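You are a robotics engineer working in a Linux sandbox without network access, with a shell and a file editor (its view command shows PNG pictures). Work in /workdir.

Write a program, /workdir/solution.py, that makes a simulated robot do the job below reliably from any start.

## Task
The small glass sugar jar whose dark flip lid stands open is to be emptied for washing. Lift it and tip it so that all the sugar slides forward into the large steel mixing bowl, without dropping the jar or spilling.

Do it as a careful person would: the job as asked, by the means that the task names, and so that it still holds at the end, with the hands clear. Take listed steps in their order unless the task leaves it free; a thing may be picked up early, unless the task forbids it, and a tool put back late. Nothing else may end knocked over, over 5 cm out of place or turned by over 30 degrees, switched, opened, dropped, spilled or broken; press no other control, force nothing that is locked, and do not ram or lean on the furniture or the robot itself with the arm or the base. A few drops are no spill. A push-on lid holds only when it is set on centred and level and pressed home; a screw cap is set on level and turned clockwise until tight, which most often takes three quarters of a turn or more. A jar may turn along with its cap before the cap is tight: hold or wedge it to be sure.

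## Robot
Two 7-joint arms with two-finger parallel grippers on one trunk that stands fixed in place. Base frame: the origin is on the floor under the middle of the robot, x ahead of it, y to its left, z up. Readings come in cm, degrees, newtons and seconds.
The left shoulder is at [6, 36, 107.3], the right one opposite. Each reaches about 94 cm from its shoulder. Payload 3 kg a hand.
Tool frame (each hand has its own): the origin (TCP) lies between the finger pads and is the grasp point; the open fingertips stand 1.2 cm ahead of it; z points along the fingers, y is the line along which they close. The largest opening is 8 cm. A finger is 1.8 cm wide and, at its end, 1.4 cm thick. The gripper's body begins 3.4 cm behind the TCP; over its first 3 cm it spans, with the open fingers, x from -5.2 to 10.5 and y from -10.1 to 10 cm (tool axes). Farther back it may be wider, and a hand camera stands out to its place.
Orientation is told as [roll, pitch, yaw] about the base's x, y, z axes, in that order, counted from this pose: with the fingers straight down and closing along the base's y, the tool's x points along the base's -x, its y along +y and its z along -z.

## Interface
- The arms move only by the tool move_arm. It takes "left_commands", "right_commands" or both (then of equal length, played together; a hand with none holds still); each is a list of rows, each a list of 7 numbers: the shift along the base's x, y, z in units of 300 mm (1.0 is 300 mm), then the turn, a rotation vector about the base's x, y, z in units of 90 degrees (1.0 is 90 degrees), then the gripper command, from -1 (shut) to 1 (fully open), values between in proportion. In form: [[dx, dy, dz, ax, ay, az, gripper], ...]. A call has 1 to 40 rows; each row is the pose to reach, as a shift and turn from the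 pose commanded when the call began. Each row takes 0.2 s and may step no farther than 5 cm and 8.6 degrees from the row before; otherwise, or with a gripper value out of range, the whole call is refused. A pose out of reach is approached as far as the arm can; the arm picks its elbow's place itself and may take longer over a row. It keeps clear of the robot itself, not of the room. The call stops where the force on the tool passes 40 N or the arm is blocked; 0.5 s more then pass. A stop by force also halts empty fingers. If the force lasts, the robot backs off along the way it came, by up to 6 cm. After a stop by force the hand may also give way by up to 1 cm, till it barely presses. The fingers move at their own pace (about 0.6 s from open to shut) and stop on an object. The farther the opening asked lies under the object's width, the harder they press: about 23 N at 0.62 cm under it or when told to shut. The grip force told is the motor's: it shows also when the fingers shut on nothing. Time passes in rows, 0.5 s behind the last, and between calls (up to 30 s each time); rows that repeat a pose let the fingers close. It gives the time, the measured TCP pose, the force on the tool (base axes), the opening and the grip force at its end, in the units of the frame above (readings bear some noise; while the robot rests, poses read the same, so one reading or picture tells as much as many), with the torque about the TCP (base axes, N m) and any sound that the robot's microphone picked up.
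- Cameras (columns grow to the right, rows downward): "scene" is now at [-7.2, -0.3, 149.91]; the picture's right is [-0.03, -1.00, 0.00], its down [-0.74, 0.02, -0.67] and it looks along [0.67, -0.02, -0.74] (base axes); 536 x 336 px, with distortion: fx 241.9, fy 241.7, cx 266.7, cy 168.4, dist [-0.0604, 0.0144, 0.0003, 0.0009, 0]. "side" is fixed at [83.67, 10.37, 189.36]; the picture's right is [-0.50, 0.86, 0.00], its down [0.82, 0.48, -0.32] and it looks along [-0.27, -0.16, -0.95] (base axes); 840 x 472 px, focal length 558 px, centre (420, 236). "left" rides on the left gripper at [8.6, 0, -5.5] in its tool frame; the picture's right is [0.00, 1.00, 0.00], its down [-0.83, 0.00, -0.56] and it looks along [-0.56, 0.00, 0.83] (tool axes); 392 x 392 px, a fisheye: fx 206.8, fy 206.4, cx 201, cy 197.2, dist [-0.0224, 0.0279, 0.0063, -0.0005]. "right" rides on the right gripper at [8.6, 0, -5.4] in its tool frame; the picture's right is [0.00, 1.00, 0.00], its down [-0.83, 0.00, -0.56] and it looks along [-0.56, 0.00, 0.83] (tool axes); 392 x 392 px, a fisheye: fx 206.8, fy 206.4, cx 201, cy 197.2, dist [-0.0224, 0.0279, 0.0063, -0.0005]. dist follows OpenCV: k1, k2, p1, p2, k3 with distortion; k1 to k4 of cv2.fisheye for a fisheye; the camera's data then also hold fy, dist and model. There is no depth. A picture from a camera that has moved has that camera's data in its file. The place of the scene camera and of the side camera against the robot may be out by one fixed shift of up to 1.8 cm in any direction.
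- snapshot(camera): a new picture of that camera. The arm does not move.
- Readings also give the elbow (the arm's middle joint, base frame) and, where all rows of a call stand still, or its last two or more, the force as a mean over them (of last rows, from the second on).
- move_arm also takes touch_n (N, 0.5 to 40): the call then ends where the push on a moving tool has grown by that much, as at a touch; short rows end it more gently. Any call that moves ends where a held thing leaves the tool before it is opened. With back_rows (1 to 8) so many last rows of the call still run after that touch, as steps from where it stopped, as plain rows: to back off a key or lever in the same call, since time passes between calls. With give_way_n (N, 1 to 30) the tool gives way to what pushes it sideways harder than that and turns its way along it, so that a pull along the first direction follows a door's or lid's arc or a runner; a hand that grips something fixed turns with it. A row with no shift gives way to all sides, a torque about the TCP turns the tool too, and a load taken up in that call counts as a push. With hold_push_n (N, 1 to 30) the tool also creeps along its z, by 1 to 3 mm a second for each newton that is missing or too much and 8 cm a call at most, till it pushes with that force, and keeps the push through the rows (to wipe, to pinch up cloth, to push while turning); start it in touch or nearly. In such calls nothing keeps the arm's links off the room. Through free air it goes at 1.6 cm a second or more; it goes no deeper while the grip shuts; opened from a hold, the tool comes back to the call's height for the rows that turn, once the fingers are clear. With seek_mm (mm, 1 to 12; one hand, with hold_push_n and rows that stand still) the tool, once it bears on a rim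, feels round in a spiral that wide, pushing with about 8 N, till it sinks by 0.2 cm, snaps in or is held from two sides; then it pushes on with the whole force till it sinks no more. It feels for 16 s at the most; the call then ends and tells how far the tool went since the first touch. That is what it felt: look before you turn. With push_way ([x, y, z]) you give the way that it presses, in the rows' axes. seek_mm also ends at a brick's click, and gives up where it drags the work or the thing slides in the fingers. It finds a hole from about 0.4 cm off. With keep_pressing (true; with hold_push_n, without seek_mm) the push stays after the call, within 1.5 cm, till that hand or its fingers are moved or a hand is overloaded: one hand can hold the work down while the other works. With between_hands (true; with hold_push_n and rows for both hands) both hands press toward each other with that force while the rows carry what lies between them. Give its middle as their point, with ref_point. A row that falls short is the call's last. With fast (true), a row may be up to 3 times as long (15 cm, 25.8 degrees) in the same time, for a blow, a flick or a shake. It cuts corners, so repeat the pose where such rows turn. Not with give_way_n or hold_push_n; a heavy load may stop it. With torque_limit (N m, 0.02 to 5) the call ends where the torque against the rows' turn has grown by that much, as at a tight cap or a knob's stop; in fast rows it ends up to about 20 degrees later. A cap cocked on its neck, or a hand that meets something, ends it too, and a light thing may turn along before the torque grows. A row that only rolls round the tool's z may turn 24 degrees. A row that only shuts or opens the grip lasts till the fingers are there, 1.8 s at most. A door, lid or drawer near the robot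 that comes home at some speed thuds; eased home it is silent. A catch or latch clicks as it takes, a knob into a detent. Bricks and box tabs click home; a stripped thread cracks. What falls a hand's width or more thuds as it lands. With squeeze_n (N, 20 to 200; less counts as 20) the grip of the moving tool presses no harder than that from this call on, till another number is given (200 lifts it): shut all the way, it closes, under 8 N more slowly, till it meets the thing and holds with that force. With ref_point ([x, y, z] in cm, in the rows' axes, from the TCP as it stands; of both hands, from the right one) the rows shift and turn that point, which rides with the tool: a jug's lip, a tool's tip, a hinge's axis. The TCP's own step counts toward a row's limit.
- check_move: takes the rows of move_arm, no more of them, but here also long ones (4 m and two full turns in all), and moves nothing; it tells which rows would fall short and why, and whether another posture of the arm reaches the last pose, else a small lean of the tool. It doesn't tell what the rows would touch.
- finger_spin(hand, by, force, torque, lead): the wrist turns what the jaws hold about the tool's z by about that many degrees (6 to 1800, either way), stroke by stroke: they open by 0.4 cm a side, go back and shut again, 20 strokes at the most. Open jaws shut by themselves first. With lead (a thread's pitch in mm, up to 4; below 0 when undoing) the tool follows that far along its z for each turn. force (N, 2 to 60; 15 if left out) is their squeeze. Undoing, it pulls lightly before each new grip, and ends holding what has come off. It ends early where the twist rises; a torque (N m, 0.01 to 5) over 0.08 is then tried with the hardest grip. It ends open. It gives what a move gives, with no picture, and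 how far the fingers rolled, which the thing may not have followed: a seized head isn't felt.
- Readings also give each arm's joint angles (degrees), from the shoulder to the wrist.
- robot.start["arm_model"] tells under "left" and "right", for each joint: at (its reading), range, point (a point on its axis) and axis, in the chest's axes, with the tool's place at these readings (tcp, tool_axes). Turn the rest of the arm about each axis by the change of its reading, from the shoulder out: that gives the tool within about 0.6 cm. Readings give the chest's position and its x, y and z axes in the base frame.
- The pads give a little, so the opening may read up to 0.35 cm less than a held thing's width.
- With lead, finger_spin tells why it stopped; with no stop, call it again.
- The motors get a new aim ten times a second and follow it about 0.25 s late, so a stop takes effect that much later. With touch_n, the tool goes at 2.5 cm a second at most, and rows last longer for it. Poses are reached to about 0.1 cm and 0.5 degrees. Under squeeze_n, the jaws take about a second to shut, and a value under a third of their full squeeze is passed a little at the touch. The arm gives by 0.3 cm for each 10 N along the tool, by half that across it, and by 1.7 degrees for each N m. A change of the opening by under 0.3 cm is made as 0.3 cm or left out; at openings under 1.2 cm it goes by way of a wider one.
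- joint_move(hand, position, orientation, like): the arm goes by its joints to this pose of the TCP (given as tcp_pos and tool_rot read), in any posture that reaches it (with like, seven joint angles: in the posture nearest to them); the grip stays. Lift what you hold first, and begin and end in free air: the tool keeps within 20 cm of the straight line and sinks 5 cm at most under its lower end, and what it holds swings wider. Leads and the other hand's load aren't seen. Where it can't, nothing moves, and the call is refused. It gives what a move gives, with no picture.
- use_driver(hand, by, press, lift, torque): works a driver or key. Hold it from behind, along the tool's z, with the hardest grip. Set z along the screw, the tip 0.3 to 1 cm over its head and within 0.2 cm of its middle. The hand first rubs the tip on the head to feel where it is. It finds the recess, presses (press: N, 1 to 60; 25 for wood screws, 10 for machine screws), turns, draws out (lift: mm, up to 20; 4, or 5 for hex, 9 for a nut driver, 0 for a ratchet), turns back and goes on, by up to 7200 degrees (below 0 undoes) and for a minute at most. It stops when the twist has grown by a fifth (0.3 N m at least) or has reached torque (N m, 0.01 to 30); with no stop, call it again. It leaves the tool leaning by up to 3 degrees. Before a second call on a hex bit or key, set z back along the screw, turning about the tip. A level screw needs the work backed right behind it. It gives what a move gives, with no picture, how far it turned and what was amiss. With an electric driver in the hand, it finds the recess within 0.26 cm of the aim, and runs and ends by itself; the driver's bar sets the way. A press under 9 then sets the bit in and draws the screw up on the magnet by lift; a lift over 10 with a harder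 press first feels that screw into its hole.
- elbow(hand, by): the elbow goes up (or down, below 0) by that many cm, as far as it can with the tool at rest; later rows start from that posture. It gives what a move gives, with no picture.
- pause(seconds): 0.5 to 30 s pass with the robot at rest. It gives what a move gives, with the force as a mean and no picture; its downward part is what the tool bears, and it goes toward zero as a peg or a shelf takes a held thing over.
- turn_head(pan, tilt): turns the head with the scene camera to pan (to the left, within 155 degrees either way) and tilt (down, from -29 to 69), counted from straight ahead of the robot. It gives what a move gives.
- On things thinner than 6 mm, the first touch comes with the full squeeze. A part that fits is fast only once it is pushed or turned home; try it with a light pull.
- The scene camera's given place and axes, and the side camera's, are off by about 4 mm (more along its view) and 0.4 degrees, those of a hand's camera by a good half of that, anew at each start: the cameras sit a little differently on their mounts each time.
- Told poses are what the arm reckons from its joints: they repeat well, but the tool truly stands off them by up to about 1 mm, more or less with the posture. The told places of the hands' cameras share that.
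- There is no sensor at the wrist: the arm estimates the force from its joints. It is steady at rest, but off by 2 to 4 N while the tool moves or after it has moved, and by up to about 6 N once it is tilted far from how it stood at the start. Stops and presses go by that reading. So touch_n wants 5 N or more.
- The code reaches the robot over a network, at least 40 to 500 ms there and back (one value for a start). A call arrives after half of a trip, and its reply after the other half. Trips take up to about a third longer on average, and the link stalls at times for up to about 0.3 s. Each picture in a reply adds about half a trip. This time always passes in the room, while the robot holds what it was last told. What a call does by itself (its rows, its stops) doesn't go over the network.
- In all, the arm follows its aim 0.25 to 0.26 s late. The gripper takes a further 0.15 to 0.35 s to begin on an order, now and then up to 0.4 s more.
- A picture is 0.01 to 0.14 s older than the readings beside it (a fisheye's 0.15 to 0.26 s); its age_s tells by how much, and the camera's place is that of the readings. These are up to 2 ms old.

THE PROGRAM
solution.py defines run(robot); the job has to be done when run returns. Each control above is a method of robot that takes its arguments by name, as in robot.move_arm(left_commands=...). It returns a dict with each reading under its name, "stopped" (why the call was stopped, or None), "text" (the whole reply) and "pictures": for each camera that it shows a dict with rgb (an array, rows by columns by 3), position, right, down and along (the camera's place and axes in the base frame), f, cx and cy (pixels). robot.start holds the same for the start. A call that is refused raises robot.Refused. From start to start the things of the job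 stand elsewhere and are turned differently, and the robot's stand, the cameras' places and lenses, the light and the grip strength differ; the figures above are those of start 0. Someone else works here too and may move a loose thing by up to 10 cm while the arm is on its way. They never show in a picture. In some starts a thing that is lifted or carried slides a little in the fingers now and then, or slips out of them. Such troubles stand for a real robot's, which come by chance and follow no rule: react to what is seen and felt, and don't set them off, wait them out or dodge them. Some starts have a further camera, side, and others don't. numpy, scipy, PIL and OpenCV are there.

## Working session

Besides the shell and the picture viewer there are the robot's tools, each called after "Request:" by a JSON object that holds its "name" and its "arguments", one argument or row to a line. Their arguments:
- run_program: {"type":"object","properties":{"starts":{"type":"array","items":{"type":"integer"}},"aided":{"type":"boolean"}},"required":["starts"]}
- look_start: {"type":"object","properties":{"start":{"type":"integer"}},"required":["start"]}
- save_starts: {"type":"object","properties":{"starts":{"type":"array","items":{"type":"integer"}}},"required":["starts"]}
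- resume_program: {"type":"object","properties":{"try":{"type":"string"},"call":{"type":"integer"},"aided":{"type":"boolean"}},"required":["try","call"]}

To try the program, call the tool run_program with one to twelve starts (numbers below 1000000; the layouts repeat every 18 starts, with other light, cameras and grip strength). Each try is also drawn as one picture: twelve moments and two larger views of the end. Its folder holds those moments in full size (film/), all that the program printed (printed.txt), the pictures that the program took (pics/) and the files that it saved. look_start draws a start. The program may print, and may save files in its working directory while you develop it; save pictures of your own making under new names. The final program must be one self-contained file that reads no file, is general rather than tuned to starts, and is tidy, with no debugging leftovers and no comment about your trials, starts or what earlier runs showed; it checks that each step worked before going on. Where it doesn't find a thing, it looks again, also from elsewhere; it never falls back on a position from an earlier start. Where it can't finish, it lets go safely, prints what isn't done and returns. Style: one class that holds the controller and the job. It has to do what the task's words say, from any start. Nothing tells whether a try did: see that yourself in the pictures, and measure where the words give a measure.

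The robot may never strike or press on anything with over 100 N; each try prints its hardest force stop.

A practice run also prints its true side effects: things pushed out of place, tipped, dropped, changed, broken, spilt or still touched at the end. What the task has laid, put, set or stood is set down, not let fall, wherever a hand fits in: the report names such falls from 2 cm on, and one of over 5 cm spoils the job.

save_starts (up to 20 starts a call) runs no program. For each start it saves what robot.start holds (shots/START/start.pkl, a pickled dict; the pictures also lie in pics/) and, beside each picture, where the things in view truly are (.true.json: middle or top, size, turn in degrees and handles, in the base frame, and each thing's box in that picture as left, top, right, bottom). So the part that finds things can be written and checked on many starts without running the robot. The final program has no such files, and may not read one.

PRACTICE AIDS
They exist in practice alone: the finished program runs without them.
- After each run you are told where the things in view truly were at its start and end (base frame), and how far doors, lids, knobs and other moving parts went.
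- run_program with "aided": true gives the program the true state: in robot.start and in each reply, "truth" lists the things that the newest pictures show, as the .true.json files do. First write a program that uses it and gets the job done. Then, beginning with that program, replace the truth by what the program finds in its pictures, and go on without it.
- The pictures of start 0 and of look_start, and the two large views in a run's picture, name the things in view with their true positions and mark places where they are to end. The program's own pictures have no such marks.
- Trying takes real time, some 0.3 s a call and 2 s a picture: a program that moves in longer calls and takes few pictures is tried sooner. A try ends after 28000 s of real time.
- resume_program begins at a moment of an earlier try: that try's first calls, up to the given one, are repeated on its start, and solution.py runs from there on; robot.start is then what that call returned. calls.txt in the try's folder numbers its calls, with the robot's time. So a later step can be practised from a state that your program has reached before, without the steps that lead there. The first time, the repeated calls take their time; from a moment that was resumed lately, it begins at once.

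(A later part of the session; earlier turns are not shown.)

```bash
cd /workdir/dev; cat p0_head.py p4_init.py p1_geo.py p2_vis.py
```

```text
"""Empties the glass sugar jar into the steel mixing bowl.

Lengths are in cm and angles in degrees, in the base frame. A pose is a pair
(position, axes). The jar's place is (x, y, z, yaw): the middle of its foot and
the way its handle points. The bowl's place is the middle of its rim.
"""
import itertools

import cv2
import numpy as np
from scipy.spatial.transform import Rotation

UP = np.array([0.0, 0.0, 1.0])

# The robot. Postures are rough joint angles from which the arm's solver starts.
TOOL_DOWN = np.diag([-1.0, 1.0, -1.0])
CAMERA_IN_TOOL = np.array([8.6, 0.0, -5.4])
CAMERA_LEAN = 34.0
JOINT_MARGIN, LEAST_ELBOW_BEND = 7.0, 36.0
HAND_DOWN = (0, 25, 0, 95, 0, 65, 0)
HAND_LEVEL = ((5, 30, -15, 110, 120, 60, 35), (-5, 30, 15, 110, -120, 60, -35),
              (35, 45, -50, 110, 150, 70, 25), (-35, 45, 50, 110, -150, 70, -25))

# The things.
COUNTER_GUESS = 80.0
SEARCH_AREA = (52.0, 104.0, -58.0, 58.0)
TRAVEL_HEIGHT = 32.0
BOWL_RADIUS, BOWL_HEIGHT = 12.8, 12.0
FOOT_RADIUS, COLLAR_RADIUS, MOUTH_RADIUS, MOUTH_HEIGHT = 3.6, 4.2, 3.65, 7.85
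LID_MIDDLE, LID_ANGLE = np.array([3.78, 0.0, 13.0]), 85.0

# The grips, in the jar's own frame. The handle is held by its inner bar with the
# fingertips against the glass, so that the jar can't pivot between the pads.
HANDLE_POINT, HANDLE_PITCH, HANDLE_WIDTH = np.array([5.5, 0.0, 4.6]), 15.0, (0.9, 2.1)
PINCH_RADIUS, PINCH_HEIGHT, PINCH_PITCH, PINCH_WIDTH = 3.8, 7.6, 65.0, (0.4, 1.6)
MOST_NOD, FULL_TILT = 30.0, 150.0

# Grey tones of the jar's model, and the least scores that count as seen.
GLASS, FULL, DARK, LID, COUNTER = 80, 135, 22, 55, 85
JAR_SEEN, LID_SEEN, BOWL_SEEN = 0.48, 0.5, 0.36


class SugarJob:
    """The controller of the robot and the job that it does."""

    class Trouble(Exception):
        """The job can't go on."""

    def __init__(self, robot):
        self.robot, self.reading = robot, robot.start
        self.arms = {hand: self.read_arm(hand) for hand in ("left", "right")}
        self.aim = {hand: self.measured(hand) for hand in self.arms}
        self.gap = {hand: 8.0 for hand in self.arms}
        self.hand, self.watcher = "right", "left"
        self.counter = COUNTER_GUESS
        self.jar = self.bowl = None
        self.slip = np.zeros(3)
        self.wide_views, self.jar_views = [], []
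        self.emptied = False
        shape = self.jar_shape()
        parts = [shape["body"], shape["collar"], *shape["mouth"], shape["lid"], *shape["handle"]]
        self.jar_points = np.vstack(parts)
        self.jar_splits = np.cumsum([len(part) for part in parts])[:-1]
        self.hand_points = np.vstack([
            self.box((-5.2, 4), np.linspace(-10.1, 10.1, 7), (-3.4, -7, -11)),
            self.box((7, 11), (-3, 3), (-3.4, -8.5)),
            *(self.ring(6.5, z, 8) for z in (-15, -20, -25, -30))])

    # ---------------------------------------------------------------- geometry

    @staticmethod
    def way(angle):
        """The level unit vector at this compass angle."""
        return np.array([np.cos(np.radians(angle)), np.sin(np.radians(angle)), 0.0])

    @staticmethod
    def bearing(vector):
        return float(np.degrees(np.arctan2(vector[1], vector[0])))

    @staticmethod
    def wrap(angle):
        return (angle + 180.0) % 360.0 - 180.0

    @staticmethod
    def turn(vector):
        """The rotation matrix of a rotation vector in degrees."""
        return cv2.Rodrigues(np.radians(np.asarray(vector, float)))[0]

    @staticmethod
    def twist(to, start):
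        """The rotation vector, in degrees, between two sets of axes."""
        return Rotation.from_matrix(to @ start.T).as_rotvec(degrees=True)

    @staticmethod
    def ring(radius, height, count=28):
        angles = np.linspace(0, 2 * np.pi, count, endpoint=False)
        return np.c_[radius * np.cos(angles), radius * np.sin(angles), np.full(count, height)]

    @staticmethod
    def box(xs, ys, zs):
        return np.array([(x, y, z) for x in xs for y in ys for z in zs], float)

    def axes(self, heading, pitch, camera_up=False):
        """Tool axes with the fingers pointing to heading, pitch below the level."""
        z = self.way(heading) * np.cos(np.radians(pitch)) - UP * np.sin(np.radians(pitch))
        y = self.way(heading + (-90 if camera_up else 90))
        return np.column_stack([np.cross(y, z), y, z])

    def jar_pose(self, place):
        return np.array(place[:3], float), self.turn(UP * place[3])

    def on_lid(self, points):
        """Points given in the frame of the open lid, in the jar's frame."""
        return points @ self.turn([0, LID_ANGLE, 0]).T + LID_MIDDLE

    def in_hand(self, slip):
        """The jar's pose in the tool's frame after a slip of (nod, slide down, swing)."""
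        axes = self.axes(180, HANDLE_PITCH, camera_up=True).T @ self.turn([0, -slip[0], slip[2]])
        return -axes @ (HANDLE_POINT + slip[1] * UP), axes

    def jar_shape(self):
        """The jar as convex point sets, with x toward the handle and z up."""
        lid = np.vstack([self.ring(4.2, 0), self.ring(4.2, 1.5), self.ring(3.35, 2.2)])
        loop = [(4.2, 7.4), (6.2, 7.6), (7.2, 7.0), (7.55, 5.5), (7.35, 3.6), (6.5, 1.5),
                (5.7, 1.1), (5.0, 1.8), (4.9, 5.3), (4.2, 7.0)]
        knots = [self.box((r - 0.25, r + 0.25), (-0.68, 0.68), (z - 0.25, z + 0.25)) for r, z in loop]
        handle = [np.vstack(pair) for pair in zip(knots, knots[1:])]
        return {
            "body": np.vstack([self.ring(4.0, 0.3), self.ring(4.2, 2.2), self.ring(3.6, 5.5)]),
            "collar": np.vstack([self.ring(COLLAR_RADIUS, 6.3), self.ring(COLLAR_RADIUS, 7.35),
                                 self.ring(3.85, MOUTH_HEIGHT)]),
            "mouth": [self.ring(MOUTH_RADIUS, MOUTH_HEIGHT), self.ring(MOUTH_RADIUS, 6.5)],
            "handle": handle + [self.box((4.0, 5.5), (-0.85, 0.85), (7.1, 9.1))],
            "lid": self.on_lid(lid),
        }

    # ------------------------------------------------------------------ vision

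    @staticmethod
    def project(camera, points):
        """Pixels of points in a camera's picture."""
        ray = np.asarray(points, float) - camera["position"]
        x, y, z = (ray @ np.asarray(camera[k]) for k in ("right", "down", "along"))
        k = camera.get("dist")
        if camera.get("model") == "fisheye":
            r = np.hypot(x, y) + 1e-9
            angle = np.arctan2(r, z)
            scale = angle * np.polyval([*k[::-1], 1], angle ** 2) / r
            u, v = x * scale, y * scale
        else:
            u, v = (np.clip(c / np.maximum(z, 1e-3), -2, 2) for c in (x, y))
            if k is not None:
                r2 = u * u + v * v
                scale = np.polyval([k[4], k[1], k[0], 1], r2)
                u, v = (u * scale + 2 * k[2] * u * v + k[3] * (r2 + 2 * u * u),
                        v * scale + 2 * k[3] * u * v + k[2] * (r2 + 2 * v * v))
        return np.stack([camera["cx"] + camera["f"] * u,
                         camera["cy"] + camera.get("fy", camera["f"]) * v], -1)

    @staticmethod
    def fill(canvas, pixels, tone):
        hull = cv2.convexHull(np.clip(pixels, -2000, 4000).astype(np.float32))
        cv2.fillConvexPoly(canvas, np.round(hull * 16).astype(np.int32), tone, cv2.LINE_8, 4)

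    def prepare(self, picture, opening=None):
        """Adds the log brightness and a mask of what the own hand doesn't hide."""
        camera = dict(picture)
        camera["position"] = np.asarray(picture["position"], float)
        camera["grey"] = np.log(picture["rgb"].astype(np.float32).mean(2) + 12)
        clear = np.ones(camera["grey"].shape, np.uint8)
        if opening is not None:
            rows, columns = np.indices(clear.shape)
            clear[np.hypot(columns - camera["cx"], rows - camera["cy"]) > 1.04 * camera["f"]] = 0
            sin, cos = np.sin(np.radians(CAMERA_LEAN)), np.cos(np.radians(CAMERA_LEAN))
            own = dict(camera, position=CAMERA_IN_TOOL, right=(0, 1, 0),
                       down=(-cos, 0, -sin), along=(-sin, 0, cos))
            for y in range(-12, 12):
                self.fill(clear, self.project(own, self.box((-9, 2.8), (y, y + 1), (-3.4, -6))), 0)
            for side in (-1, 1):
                tip, knuckle, root = (
                    self.box((-1.1, 1.1), side * (opening / 2 + np.array(span)), (z,))
                    for span, z in (((-0.15, 1.5), 1.35), ((-0.15, 1.7), -1.2), ((0.6, 3.2), -3.4)))
                self.fill(clear, self.project(own, np.vstack([tip, knuckle])), 0)
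                self.fill(clear, self.project(own, np.vstack([knuckle, root])), 0)
        camera["clear"] = clear
        return camera

    @staticmethod
    def read(camera, layer, pixels):
        """Values of one layer of a picture at a 2-D array of pixels."""
        border = cv2.BORDER_CONSTANT if layer == "clear" else cv2.BORDER_REPLICATE
        return cv2.remap(camera[layer], pixels.astype(np.float32), None, cv2.INTER_LINEAR,
                         borderMode=border)

    def sample(self, camera, layer, points):
        return self.read(camera, layer, self.project(camera, points))

    def trace(self, camera, loop):
        """The pixels of a closed loop of points, and the outward normal at each."""
        pixels = self.project(camera, loop)
        normals = (np.roll(pixels, -1, 0) - np.roll(pixels, 1, 0))[:, ::-1] * (1, -1)
        normals *= np.sign(np.vdot(normals, pixels - pixels.mean(0)))
        return pixels, normals / (np.linalg.norm(normals, axis=1, keepdims=True) + 1e-9)

    @staticmethod
    def grid(area, height, cell):
        """Points of a level plane; rows run along x and columns along y."""
        xs, ys = np.arange(area[0], area[1], cell), np.arange(area[2], area[3], cell)
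        return np.stack(np.broadcast_arrays(xs[:, None], ys[None, :], float(height)), -1)

    @staticmethod
    def slopes(grey, blur, floor=None):
        """The brightness gradient; with a floor, strong edges all count as one."""
        grey = cv2.GaussianBlur(grey, (0, 0), blur)
        slope = np.dstack([cv2.Sobel(grey, cv2.CV_32F, 1, 0, scale=blur / 8),
                           cv2.Sobel(grey, cv2.CV_32F, 0, 1, scale=blur / 8)])
        if floor:
            slope /= np.sqrt((slope * slope).sum(2, keepdims=True) + floor ** 2)
        return slope

    def draw_jar(self, pose, eye, to_pixels, size, content):
        """A flat-shaded picture of the jar as seen from eye."""
        position, axes = pose
        canvas = np.full(size, COUNTER, np.uint8)
        pixels = to_pixels(self.jar_points @ axes.T + position).astype(np.float32)
        body, collar, top, neck, lid, *handle = np.split(pixels, self.jar_splits)
        layers = [(body, content), (collar, DARK)]
        area, opening = cv2.intersectConvexConvex(cv2.convexHull(top), cv2.convexHull(neck))
        if area > 0:
            layers.append((opening, content))
        bars = [(bar, DARK) for bar in handle]
        from_behind = ((eye - position) @ axes)[0] > COLLAR_RADIUS
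        for outline, tone in (layers + bars if from_behind else bars + layers) + [(lid, LID)]:
            self.fill(canvas, outline, tone)
        return canvas

    def jar_edges(self, pose, eye, to_pixels, size, blur):
        canvas = self.draw_jar(pose, eye, to_pixels, size, GLASS if self.emptied else FULL)
        return self.slopes(np.log(canvas.astype(np.float32) + 12), blur)

    def jar_scores(self, camera, area, cell=0.35, yaws=20):
        """How well the jar's edges match, for each yaw and each place in the area."""
        height, margin = self.counter + 7, 90
        eye = camera["position"]
        plane = self.grid(np.array(area) + np.array([-1, 1, -1, 1]) * margin * cell, height, cell)
        field = self.slopes(self.sample(camera, "grey", plane), 1.0, 0.06)
        field *= cv2.erode(self.sample(camera, "clear", plane), np.ones((5, 5)))[..., None]
        scores = np.zeros((yaws, plane.shape[0] - 2 * margin, plane.shape[1] - 2 * margin), np.float32)
        tile = int(np.linalg.norm(plane.mean((0, 1)) - eye) / 5 / cell)

        def on_plane(points):
            drop = np.maximum(eye[2] - points[:, 2:], 2.0)
            hits = eye[:2] + (points[:, :2] - eye[:2]) * (eye[2] - height) / drop
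            return (hits - plane[0, 0, :2])[:, ::-1] / cell

        for row in range(0, scores.shape[1], tile):
            for column in range(0, scores.shape[2], tile):
                block = scores[:, row:row + tile, column:column + tile]
                half = np.array(block.shape[:0:-1]) // 2
                middle = np.array([column, row]) + half + margin
                for k in range(yaws):
                    pose = self.jar_pose((*plane[middle[1], middle[0], :2], self.counter, 360 * k / yaws))
                    outline = on_plane(self.jar_points @ pose[1].T + pose[0])
                    low = np.maximum(outline.min(0).astype(int) - 4, middle - margin)
                    high = np.minimum(outline.max(0).astype(int) + 5, middle + margin)
                    edges = self.jar_edges(pose, eye, lambda p: on_plane(p) - low, (high - low)[::-1], 0.9)
                    first, last = low - half, high - half + block.shape[:0:-1] - 1
                    window = field[first[1]:last[1], first[0]:last[0]]
                    block[k] = cv2.matchTemplate(window, edges, cv2.TM_CCORR)
                    block[k] /= np.linalg.norm(edges, axis=2).sum() + 1e-6
        return scores, plane[margin:-margin, margin:-margin]

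    def jar_candidates(self, cameras, area, count=3):
        """The likeliest places of the jar in the area, best first."""
        results = [self.jar_scores(camera, area) for camera in cameras]
        slack = np.ones((7, 7) if len(cameras) > 1 else (1, 1))
        total = sum(np.array([cv2.dilate(s, slack) + 0.2 * s for s in scores]) for scores, _ in results)
        plane, found = results[0][1], []
        if self.bowl is not None:
            total[:, np.linalg.norm(plane[..., :2] - self.bowl[:2], axis=2) < BOWL_RADIUS] = -1
        yaws = np.arange(len(total)) * 360 / len(total)
        for _ in range(count):
            k, row, column = np.unravel_index(total.argmax(), total.shape)
            found.append(np.array([*plane[row, column, :2], self.counter, self.wrap(yaws[k])]))
            near = np.linalg.norm(plane - plane[row, column], axis=2) < 3
            total[(abs(self.wrap(yaws - yaws[k])) < 40)[:, None, None] & near] = -1
        return found

    def jar_matcher(self, camera, pose, size=200):
        """A function that scores poses of the jar near this one against a picture."""
        outline = self.project(camera, self.jar_points @ pose[1].T + pose[0])
        outline = np.clip(outline, 0, camera["grey"].shape[::-1])
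        zoom = size / (1.35 * max(np.ptp(outline, axis=0).max(), 20))
        shift = size / 2 - zoom * (outline.min(0) + outline.max(0)) / 2
        warp = np.c_[np.eye(2) * zoom, shift]
        grey = cv2.warpAffine(camera["grey"], warp, (size, size), flags=cv2.INTER_CUBIC,
                              borderMode=cv2.BORDER_REPLICATE)
        clear = cv2.erode(cv2.warpAffine(camera["clear"], warp, (size, size)), np.ones((5, 5)))
        fields = {blur: self.slopes(grey, blur, 0.06) * clear[..., None] for blur in (1.3, 3.0)}
        weight = 0.25 + 0.75 * clear

        def score(trial, blur):
            edges = self.jar_edges(trial, camera["position"],
                                   lambda p: self.project(camera, p) * zoom + shift, (size, size), blur)
            strength = cv2.magnitude(edges[..., 0].copy(), edges[..., 1].copy())
            return float(np.vdot(edges, fields[blur]) / (np.vdot(strength, weight) + 1e-6))
        return score

    @staticmethod
    def climb(score, start, steps, sizes):
        """Pattern search for a local peak; steps are the directions to try."""
        best = np.array(start, float)
        top = score(best)
        for size in sizes:
            for _ in range(12):
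                before = top
                for step in steps:
                    for sign in (size, -size):
                        trial = best + sign * np.asarray(step)
                        value = score(trial)
                        if value > top:
                            best, top = trial, value
                            break
                if top - before < 1e-4:
                    break
        return best, top

    def fit_jar(self, cameras, place, free_height=False):
        """The standing jar's place that matches the pictures best, and its score."""
        matchers = [self.jar_matcher(camera, self.jar_pose(place)) for camera in cameras]
        steps = [(1, 0, 0, 0), (0, 1, 0, 0), (0, 0, 0, 10), (*self.way(place[3] - 90) * 0.8, 10)]
        if free_height:
            sight = place[:3] + 8 * UP - cameras[0]["position"]
            steps += [(0, 0, 1, 0), (*sight / np.linalg.norm(sight), 0)]
        for blur, sizes in ((3.0, (0.8, 0.4)), (1.3, (0.2, 0.1))):
            place, top = self.climb(lambda p: np.mean([m(self.jar_pose(p), blur) for m in matchers]),
                                    place, steps, sizes)
        place[3] = self.wrap(place[3])
        return place, top

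    def fit_slip(self, camera):
        """How the jar has slipped in the fingers, from the circles of its lid, and the score."""
        tool = self.measured(self.hand)
        circles = (0.8, self.on_lid(self.ring(3.9, 1.7, 72))), (0.55, self.on_lid(self.ring(2.92, 1.88, 48)))
        camera = dict(camera, coarse=self.slopes(camera["grey"], 4.0, 0.04),
                      fine=self.slopes(camera["grey"], 1.5, 0.04))

        def edge(loop, layer):
            pixels, normals = self.trace(camera, loop @ tool[1].T + tool[0])
            slope, seen = (self.read(camera, name, pixels[None])[0] for name in (layer, "clear"))
            across, along = ((slope * way).sum(1) for way in (normals, normals[:, ::-1] * (1, -1)))
            return float(np.dot(abs(across) - abs(along), seen) / max(seen.sum(), 24))

        def score(slip, layer="fine"):
            position, axes = self.in_hand(slip)
            return sum(weight * edge(circle @ axes.T + position, layer) for weight, circle in circles)

        slips = itertools.product(np.r_[-6:12:1.5, 12:60:3], np.arange(-1, 3.1, 0.5), range(-10, 11, 5))
        slips = sorted(slips, key=lambda slip: -score(slip, "coarse"))[:6]
        steps = [(3, 0, 0), (0, 0.6, 0), (0, 0, 6), (3, 0.6, 0)]
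        return max((self.climb(score, slip, steps, (0.4, 0.2, 0.1)) for slip in slips),
                   key=lambda fit: fit[1])

    def rim_score(self, camera, middle):
        """How well a thin bright circle of the bowl's size shows round this middle."""
        pixels, normals = self.trace(camera, middle + self.ring(BOWL_RADIUS, 0, 120))
        width = max(2.4, 0.9 * camera["f"] / np.linalg.norm(middle - camera["position"]))
        circles = np.array([pixels + side * width * normals for side in (-1, 0, 1)])
        inner, rim, outer = self.read(camera, "grey", circles)
        seen = self.read(camera, "clear", circles).min(0)
        ridge = np.tanh((rim - outer) / 0.15) + 0.6 * np.tanh((rim - inner) / 0.15)
        return float((ridge * seen).sum() / max(seen.sum(), 80) / 1.6)

    def fit_bowl(self, cameras, area, free_height=False, cell=0.4):
        """The middle of the bowl's rim within the area, and its score."""
        reach = int((BOWL_RADIUS + 2) / cell)
        plane = self.grid(np.array(area) + np.array([-1, 1, -1, 1]) * reach * cell,
                          self.counter + BOWL_HEIGHT, cell)
        rows, columns = np.mgrid[-reach:reach + 1, -reach:reach + 1] * cell
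        radius = np.hypot(rows, columns) + 1e-6
        bands = (np.exp(-2 * (radius - BOWL_RADIUS - 0.5) ** 2)
                 - 0.5 * np.exp(-2 * (radius - BOWL_RADIUS + 0.8) ** 2))
        kernel = (np.dstack([columns, rows]) * (-bands / radius)[..., None]).astype(np.float32)
        total = 0
        for camera in cameras:
            field = self.slopes(self.sample(camera, "grey", plane), 1.0, 0.06)
            field *= self.sample(camera, "clear", plane)[..., None]
            votes = cv2.matchTemplate(field, kernel, cv2.TM_CCORR)
            total = total + cv2.dilate(votes, np.ones((3, 3))) + 0.2 * votes
        row, column = np.unravel_index(total.argmax(), total.shape)
        return self.climb(lambda middle: np.mean([self.rim_score(c, middle) for c in cameras]),
                          plane[row + reach, column + reach], np.eye(3)[:3 if free_height else 2],
                          (0.8, 0.4, 0.15))
```

```bash
cd /workdir/dev; cat p3_mot.py p5_find.py p6_plan.py
```

```text
    # ------------------------------------------------------------------ motion

    def call(self, control, **arguments):
        reply = getattr(self.robot, control)(**arguments)
        if "right_tcp_pos" in reply:
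            self.reading = reply
        return reply

    def measured(self, hand):
        tilt = Rotation.from_euler("xyz", self.reading[hand + "_tool_rot"], degrees=True)
        return np.array(self.reading[hand + "_tcp_pos"]), tilt.as_matrix() @ TOOL_DOWN

    def opening(self, hand):
        return self.reading[hand + "_opening"]

    def joints(self, hand):
        return np.array(self.reading[hand + "_joint angles"])

    def look(self, name):
        picture = self.call("snapshot", camera=name)["pictures"][name]
        return self.prepare(picture, self.opening(name) if name in self.arms else None)

    def read_arm(self, hand):
        """The arm's joints as lines in the base frame, at their start readings."""
        start = self.robot.start
        model = {key: np.array(value) for key, value in start["arm_model"][hand].items()}
        origin, chest = np.array(start["chest position"]), np.array(start["chest axes"])
        axis = model["axis"] @ chest
        return {"at": model["at"], "range": model["range"], "point": model["point"] @ chest + origin,
                "axis": axis / np.linalg.norm(axis, axis=1, keepdims=True),
                "tcp": model["tcp"] @ chest + origin,
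                "axes": Rotation.from_matrix((model["tool_axes"] @ chest).T).as_matrix()}

    def forward(self, hand, joints):
        """The tool's pose at these joint angles, and each joint's point and axis."""
        arm, axes, shift, lines = self.arms[hand], np.eye(3), np.zeros(3), []
        for point, axis, angle in zip(arm["point"], arm["axis"], joints - arm["at"]):
            lines.append((axes @ point + shift, axes @ axis))
            step = self.turn(axis * angle)
            shift, axes = shift + axes @ (point - step @ point), axes @ step
        return (axes @ arm["tcp"] + shift, axes @ arm["axes"]), np.array(lines)

    def solve(self, hand, poses, joints):
        """Joint angles for each pose in turn, well inside their ranges, or None."""
        low, high = (self.arms[hand]["range"] + (JOINT_MARGIN, -JOINT_MARGIN)).T
        low[3] = LEAST_ELBOW_BEND
        joints, postures = np.array(joints, float), []
        for position, axes in poses:
            for _ in range(60):
                tool, lines = self.forward(hand, joints)
                error = np.r_[position - tool[0], 20 * cv2.Rodrigues(axes @ tool[1].T)[0].ravel()]
                miss = np.linalg.norm(error)
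                if miss < 0.1:
                    break
                error *= min(1, 10 / miss)
                jacobian = np.vstack([np.cross(lines[:, 1], tool[0] - lines[:, 0]).T, 20 * lines[:, 1].T])
                for _ in range(3):
                    step = np.degrees(jacobian.T @ np.linalg.solve(jacobian @ jacobian.T + 4 * np.eye(6), error))
                    held = (joints + step < low) & (step < 0) | (joints + step > high) & (step > 0)
                    if not held.any():
                        break
                    jacobian[:, held] = 0
                joints = np.clip(joints + step, low, high)
            else:
                return None
            postures.append(joints)
        return postures

    def outward(self, hand, point):
        """The compass angle of a point as seen from the shoulder."""
        return self.bearing(point[:3] - self.arms[hand]["point"][0])

    def posture(self, hand, point, template):
        """A rough posture from a template, swung round toward a point."""
        swing = self.outward(hand, point) * self.arms[hand]["axis"][0][2]
        return np.array(template, float) + np.eye(7)[0] * swing

    def rows(self, hand, poses):
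        position, axes = self.aim[hand]
        rows, last = [], np.zeros(3)
        for target, target_axes in poses:
            turn = self.twist(target_axes, axes)
            other_way = turn * (1 - 360 / max(np.linalg.norm(turn), 1e-6))
            last = min(turn, other_way, key=lambda v: np.linalg.norm(v - last))
            rows.append([*((target - position) / 30).tolist(), *(last / 90).tolist(),
                         self.gap[hand] / 4 - 1])
        return {hand + "_commands": rows}

    def in_reach(self, hand, poses):
        return "fall short" not in self.call("check_move", **self.rows(hand, poses))["text"]

    def arrived(self, hand, pose):
        """Takes note of where a move ended and tells whether that is where it should."""
        position, axes = self.measured(hand)
        good = (not self.reading["stopped"] and np.linalg.norm(position - pose[0]) < 0.7
                and np.linalg.norm(self.twist(axes, pose[1])) < 3)
        self.aim[hand] = pose if good else (position, axes)
        return good

    def move(self, hand, *poses, step=2.5, angle=5.0, rest=0, **options):
        """Goes through the poses in rows of at most step cm and angle degrees."""
        path = [self.aim[hand]]
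        for target, target_axes in poses:
            position, axes = path[-1]
            turn = self.twist(target_axes, axes)
            count = int(np.ceil(max(np.linalg.norm(target - position) / step,
                                    np.linalg.norm(turn) / angle, 1) - 1e-6))
            path += [(position + (target - position) * share, self.turn(turn * share) @ axes)
                     for share in np.arange(1, count + 1) / count]
        path = path[1:] + path[-1:] * rest
        for first in range(0, len(path), 40):
            part = path[first:first + 40]
            self.call("move_arm", **self.rows(hand, part), **options)
            if not self.arrived(hand, part[-1]):
                return False
        return True

    def shifted(self, hand, shift):
        return self.aim[hand][0] + shift, self.aim[hand][1]

    def set_gap(self, hand, gap):
        self.gap[hand] = gap
        self.move(hand, self.aim[hand], rest=3)

    def above(self, hand, pose):
        """The pose raised over everything on the counter, and drawn in a little."""
        climb = max(0.0, self.counter + TRAVEL_HEIGHT - pose[0][2])
        return pose[0] + climb * (UP - 0.4 * self.way(self.outward(hand, pose[0]))), pose[1]

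    def down_posture(self, hand, pose, template):
        """A posture with the fingers down and the wrist rolled to suit the pose."""
        joints = self.posture(hand, pose[0], template)
        off_line = self.wrap(self.bearing(np.cross(pose[1][:, 1], UP)) - self.outward(hand, pose[0]))
        roll = -off_line * self.arms[hand]["axis"][0][2]
        joints[6] = roll if roll < self.arms[hand]["range"][6][1] else roll - 360
        return joints

    def travel(self, hand, pose, posture, exact=False):
        """Brings the empty hand up, through free air and down to a pose, in a posture like this."""
        high = self.above(hand, pose)
        postures = self.solve(hand, [pose, high], posture if exact else self.down_posture(hand, pose, posture))
        if not postures:
            return False
        if self.aim[hand][0][2] < self.counter + TRAVEL_HEIGHT - 1:
            self.move(hand, self.above(hand, self.aim[hand]), step=3.5)
        orientation = Rotation.from_matrix(high[1] @ TOOL_DOWN).as_euler("xyz", degrees=True)
        try:
            self.call("joint_move", hand=hand, position=high[0].tolist(),
                      orientation=orientation.tolist(), like=postures[1].tolist())
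        except self.robot.Refused:
            return False
        return self.arrived(hand, high) and self.move(hand, pose)

    # ----------------------------------------------------------------- finding

    @staticmethod
    def around(point, reach):
        return point[0] - reach, point[0] + reach, point[1] - reach, point[1] + reach

    def view_from(self, hand, target, heading, choices):
        """Brings the hand's camera to the first view of target that the arm reaches.

        Each choice is (pitch of the tool, elevation of the camera, distance).
        """
        for pitch, elevation, distance in choices:
            axes = self.axes(heading, pitch)
            pose = target - distance * self.axes(heading, elevation)[:, 2] - axes @ CAMERA_IN_TOOL, axes
            if self.travel(hand, pose, HAND_DOWN):
                break
        return self.look(hand)

    def overviews(self):
        """Fresh sets of pictures of the counter, each from other places."""
        for x, y, pan in ((72, 20, 0), (80, 42, -25), (66, 8, 25)):
            cameras = []
            for hand, side in (("right", -1), ("left", 1)):
                target = np.array([x, side * y, self.counter])
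                cameras.append(self.view_from(hand, target + side * 8 * self.way(90), 0.0,
                                              ((80, 58, 56), (70, 52, 56))))
            self.call("turn_head", pan=pan, tilt=42)
            yield cameras + [self.look("scene")]

    def best_jar(self, cameras, area):
        fits = [self.fit_jar(cameras[:1], place) for place in self.jar_candidates(cameras, area)]
        return max(fits, key=lambda fit: fit[1])

    def survey(self, first=()):
        """Finds the bowl and the jar anywhere on the counter."""
        for cameras in itertools.chain(first, self.overviews()):
            self.bowl, score = self.fit_bowl(cameras, SEARCH_AREA, free_height=True)
            if max(self.rim_score(camera, self.bowl) for camera in cameras) < BOWL_SEEN:
                continue
            if self.jar is None:
                self.counter = self.bowl[2] - BOWL_HEIGHT
            place = self.jar_candidates(cameras, SEARCH_AREA, count=1)[0]
            place, score = max((self.fit_jar([camera], place) for camera in cameras),
                               key=lambda fit: fit[1])
            if score >= JAR_SEEN:
                self.jar, self.wide_views = place, cameras[:2]
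                return
        raise self.Trouble("the jar and the bowl were not both found standing on the counter")

    def watch_bowl(self, close=False):
        """Puts the free hand's camera beside the bowl, or close over it, and finds the bowl."""
        side = 1 if self.watcher == "left" else -1
        if close:
            heading, choices = self.outward(self.watcher, self.bowl), ((85, 62, 34), (72, 56, 34), (60, 50, 36))
        else:
            heading, choices = -70 * side, ((76, 42, 58), (72, 36, 58), (65, 32, 56), (60, 32, 50))
        camera = self.view_from(self.watcher, self.bowl, heading, choices)
        self.find_bowl(camera)
        return camera

    def find_bowl(self, camera=None):
        """Finds the bowl again and tells how far it has moved."""
        for name in (self.watcher, "scene", self.hand):
            place, score = self.fit_bowl([camera or self.look(name)], self.around(self.bowl, 14))
            if score >= BOWL_SEEN:
                moved = np.linalg.norm((place - self.bowl)[:2])
                self.bowl = place
                return moved
            camera = None
        raise self.Trouble("the bowl is no longer to be seen")

    def inspect_jar(self):
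        """Looks at the jar from close by and finds its place and its turn."""
        for _ in range(4):
            target = self.jar[:3] + 8 * UP
            camera = self.view_from(self.hand, target, self.outward(self.hand, target),
                                    ((85, 60, 28), (75, 55, 28), (65, 48, 29), (55, 42, 30), (45, 35, 36)))
            place, score = self.best_jar([camera], self.around(target, 13))
            if score < JAR_SEEN:
                self.survey()
                self.watch_bowl()
                continue
            self.jar, self.jar_views = place, [camera]
            if np.linalg.norm(place[:2] - target[:2]) < 5:
                return
        raise self.Trouble("the jar was not found standing on the counter")

    def jar_stays(self):
        """Tells from one more picture whether the jar stands as it did, and refines its place."""
        camera = self.look(self.hand)
        place, score = self.fit_jar([camera], self.jar)
        shift, sight = (place - self.jar)[:3], self.jar[:3] + 8 * UP - camera["position"]
        across = np.linalg.norm(np.cross(shift, sight)) / np.linalg.norm(sight)
        if (score < JAR_SEEN or across > 1.5 or np.linalg.norm(shift) > 2.8
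                or abs(self.wrap(place[3] - self.jar[3])) > 20):
            return False
        self.jar_views.append(camera)
        self.jar, _ = self.fit_jar(self.jar_views[::-1], place, free_height=True)
        self.counter = self.jar[2]
        return True

    def room_on_counter(self):
        """Points of the counter, each with its distance from the front edge and from things."""
        cell = 0.5
        plane = self.grid((SEARCH_AREA[0] - 8, SEARCH_AREA[1], *self.around(self.jar, 45)[2:]),
                          self.counter, cell)
        from_jar = np.linalg.norm((plane - self.jar[:3])[..., :2], axis=2)
        bare = from_jar < 9
        for camera in self.wide_views + self.jar_views[:1]:
            colour = cv2.GaussianBlur(self.sample(camera, "rgb", plane).astype(np.float32), (0, 0), 1.8)
            colour, seen = np.log(colour + 12), self.sample(camera, "clear", plane) > 0
            near = seen & (from_jar > 7) & (from_jar < 16)
            if near.sum() > 200:
                change = colour - np.median(colour[near], axis=0)
                bare |= seen & (abs(change.mean(2)) < 0.33) & (np.ptp(change, axis=2) < 0.13)
        bare = cv2.morphologyEx(bare.astype(np.uint8), cv2.MORPH_OPEN, np.ones((5, 5)))
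        bare = cv2.morphologyEx(bare, cv2.MORPH_CLOSE, np.ones((5, 5)))
        parts = cv2.connectedComponents(bare)[1]
        bare = parts == parts.flat[from_jar.argmin()]
        edge = np.median(plane[bare.argmax(0), 0, 0][bare.any(0)])
        from_edge = plane[..., 0] - edge
        open_space = bare | (from_edge < 3)
        open_space &= np.linalg.norm((plane - self.bowl)[..., :2], axis=2) > BOWL_RADIUS
        from_things = cv2.distanceTransform(open_space.astype(np.uint8), cv2.DIST_L2, 5) * cell
        return plane, from_edge, from_things

    # ---------------------------------------------------------------- planning

    def clear_of_bowl(self, poses):
        for position, axes in poses:
            points = self.hand_points @ axes.T + position - self.bowl
            if np.any((np.hypot(points[:, 0], points[:, 1]) < BOWL_RADIUS + 2) & (points[:, 2] < 2)):
                return False
        return True

    def handle_path(self, place, skew):
        """Poses that lead to the handle from behind: high, near, just behind it, on it."""
        position, axes = self.jar_pose(place)
        grip, back = position + axes @ HANDLE_POINT, self.way(place[3] + skew)
        tool = self.axes(place[3] + skew + 180, HANDLE_PITCH, camera_up=True)
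        return [(grip + away * back + up * UP, tool) for away, up in ((10, 28), (8.5, 6), (4.5, 0), (0, 0))]

    def plan_handle_grip(self, place, skews=(0, 10, -10)):
        """(skew, posture) for taking the handle with the wrist in front of the jar, or None."""
        for skew in skews:
            path = self.handle_path(place, skew)
            if abs(self.wrap(place[3] + skew)) < 100 or not self.clear_of_bowl(path):
                continue
            lifted = path[-1][0] + (BOWL_HEIGHT + 4) * UP, path[-1][1]
            for template in HAND_LEVEL:
                postures = self.solve(self.hand, path + [lifted], self.posture(self.hand, place, template))
                if postures and all(abs(q[4]) > 50 and q[5] > 15 for q in postures):
                    return skew, postures[0]
        return None

    def pinch_path(self, place, side):
        """Poses that lead to one side of the collar, leaning away from the lid."""
        tool = self.axes(place[3], PINCH_PITCH)
        grip = place[:3] + PINCH_RADIUS * self.way(place[3] + 90 * side) + PINCH_HEIGHT * UP
        return [(grip - away * tool[:, 2] + up * UP, tool) for away, up in ((11, 4), (4, 0), (0, 0))]

    def turn_path(self, side, spot, angle):
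        """Poses that slide the pinched jar, just off the counter, to the spot and turn it there."""
        places = [self.jar] + [np.r_[spot, self.jar[3] + part]
                               for part in np.linspace(0, angle, int(abs(angle) / 10) + 2)]
        return [self.pinch_path(place + (0, 0, 0.8, 0), side)[-1] for place in places]

    def plan_turn(self):
        """(side, spot, angle, posture) that leaves the handle within reach, or None."""
        plane, from_edge, from_things = (a[::4, ::4] for a in self.room_on_counter())
        cost = (np.linalg.norm(plane - self.jar[:3], axis=2) + 6 * np.maximum(0, 16 - from_things)
                + 6 * np.maximum(0, 10 - from_edge))
        usable = (from_edge >= 8) & (from_things >= 13.5)
        spots = plane[usable][np.argsort(cost[usable])]
        starts = {}
        for side in (-1, 1):
            path = self.pinch_path(self.jar, side)
            postures = self.solve(self.hand, path, self.down_posture(self.hand, path[0], HAND_DOWN))
            if postures and self.clear_of_bowl(path):
                starts[side] = postures
        for spot, off_line, sense in itertools.product(spots[:60], (45, -45, 60, -60, 30, -30), (1, -1)):
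            goal = np.r_[spot, self.wrap(self.outward(self.hand, spot) + 180 + off_line)]
            angle = sense * ((sense * (goal[3] - self.jar[3])) % 360)
            if abs(angle) > 200:
                continue
            for side, postures in starts.items():
                path = self.turn_path(side, spot, angle) + self.pinch_path(goal, side)[1::-1]
                if (self.clear_of_bowl(path) and self.solve(self.hand, path[1::2] + path[-1:], postures[-1])
                        and self.plan_handle_grip(goal, skews=(0,))):
                    return side, spot, angle, postures[0]
        return None

    def tool_for(self, jar):
        """The tool's pose that puts the held jar at this pose."""
        position, axes = self.in_hand(self.slip)
        tool = jar[1] @ axes.T
        return jar[0] - tool @ position, tool

    def pour_pose(self, tilt, slant, short):
        """The tool's pose with the jar tipped over its lip, which lies short of the bowl's middle.

        The jar turns about the line from the shoulder to the bowl. The lip lies
        slant degrees round from the front of the jar, which lengthens the reach.
        """
        side = np.sign(slant)
        outward = self.outward(self.hand, self.bowl)
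        toward = outward + 90 * side
        axes = self.turn(self.way(toward + 90) * tilt) @ self.turn(UP * (toward - slant + 180))
        lip = self.bowl - short * self.way(outward) - 1.5 * self.way(toward)
        foot = lip - axes @ (MOUTH_RADIUS * self.way(180 + slant) + MOUTH_HEIGHT * UP)
        position, tool = self.tool_for((foot, axes))
        lowest = min((self.jar_points @ axes[2]).min() + foot[2],
                     (self.hand_points @ tool[2]).min() + position[2])
        return position + (self.bowl[2] + 2.8 - lowest) * UP, tool

    def plan_pour(self):
        """(slant, short) of the most forward pour that the arm reaches with some reserve."""
        side = np.sign(self.joints(self.hand)[4]) * self.arms[self.hand]["axis"][0][2]
        for slant, short in ((15, 3), (25, 3), (35, 3), (45, 3), (45, 5), (55, 5), (70, 5), (70, 7)):
            path = [self.pour_pose(tilt, side * slant, short - 1.5)
                    for tilt in np.linspace(0, FULL_TILT, 16)]
            if self.in_reach(self.hand, path):
                return side * slant, short
        return None
```

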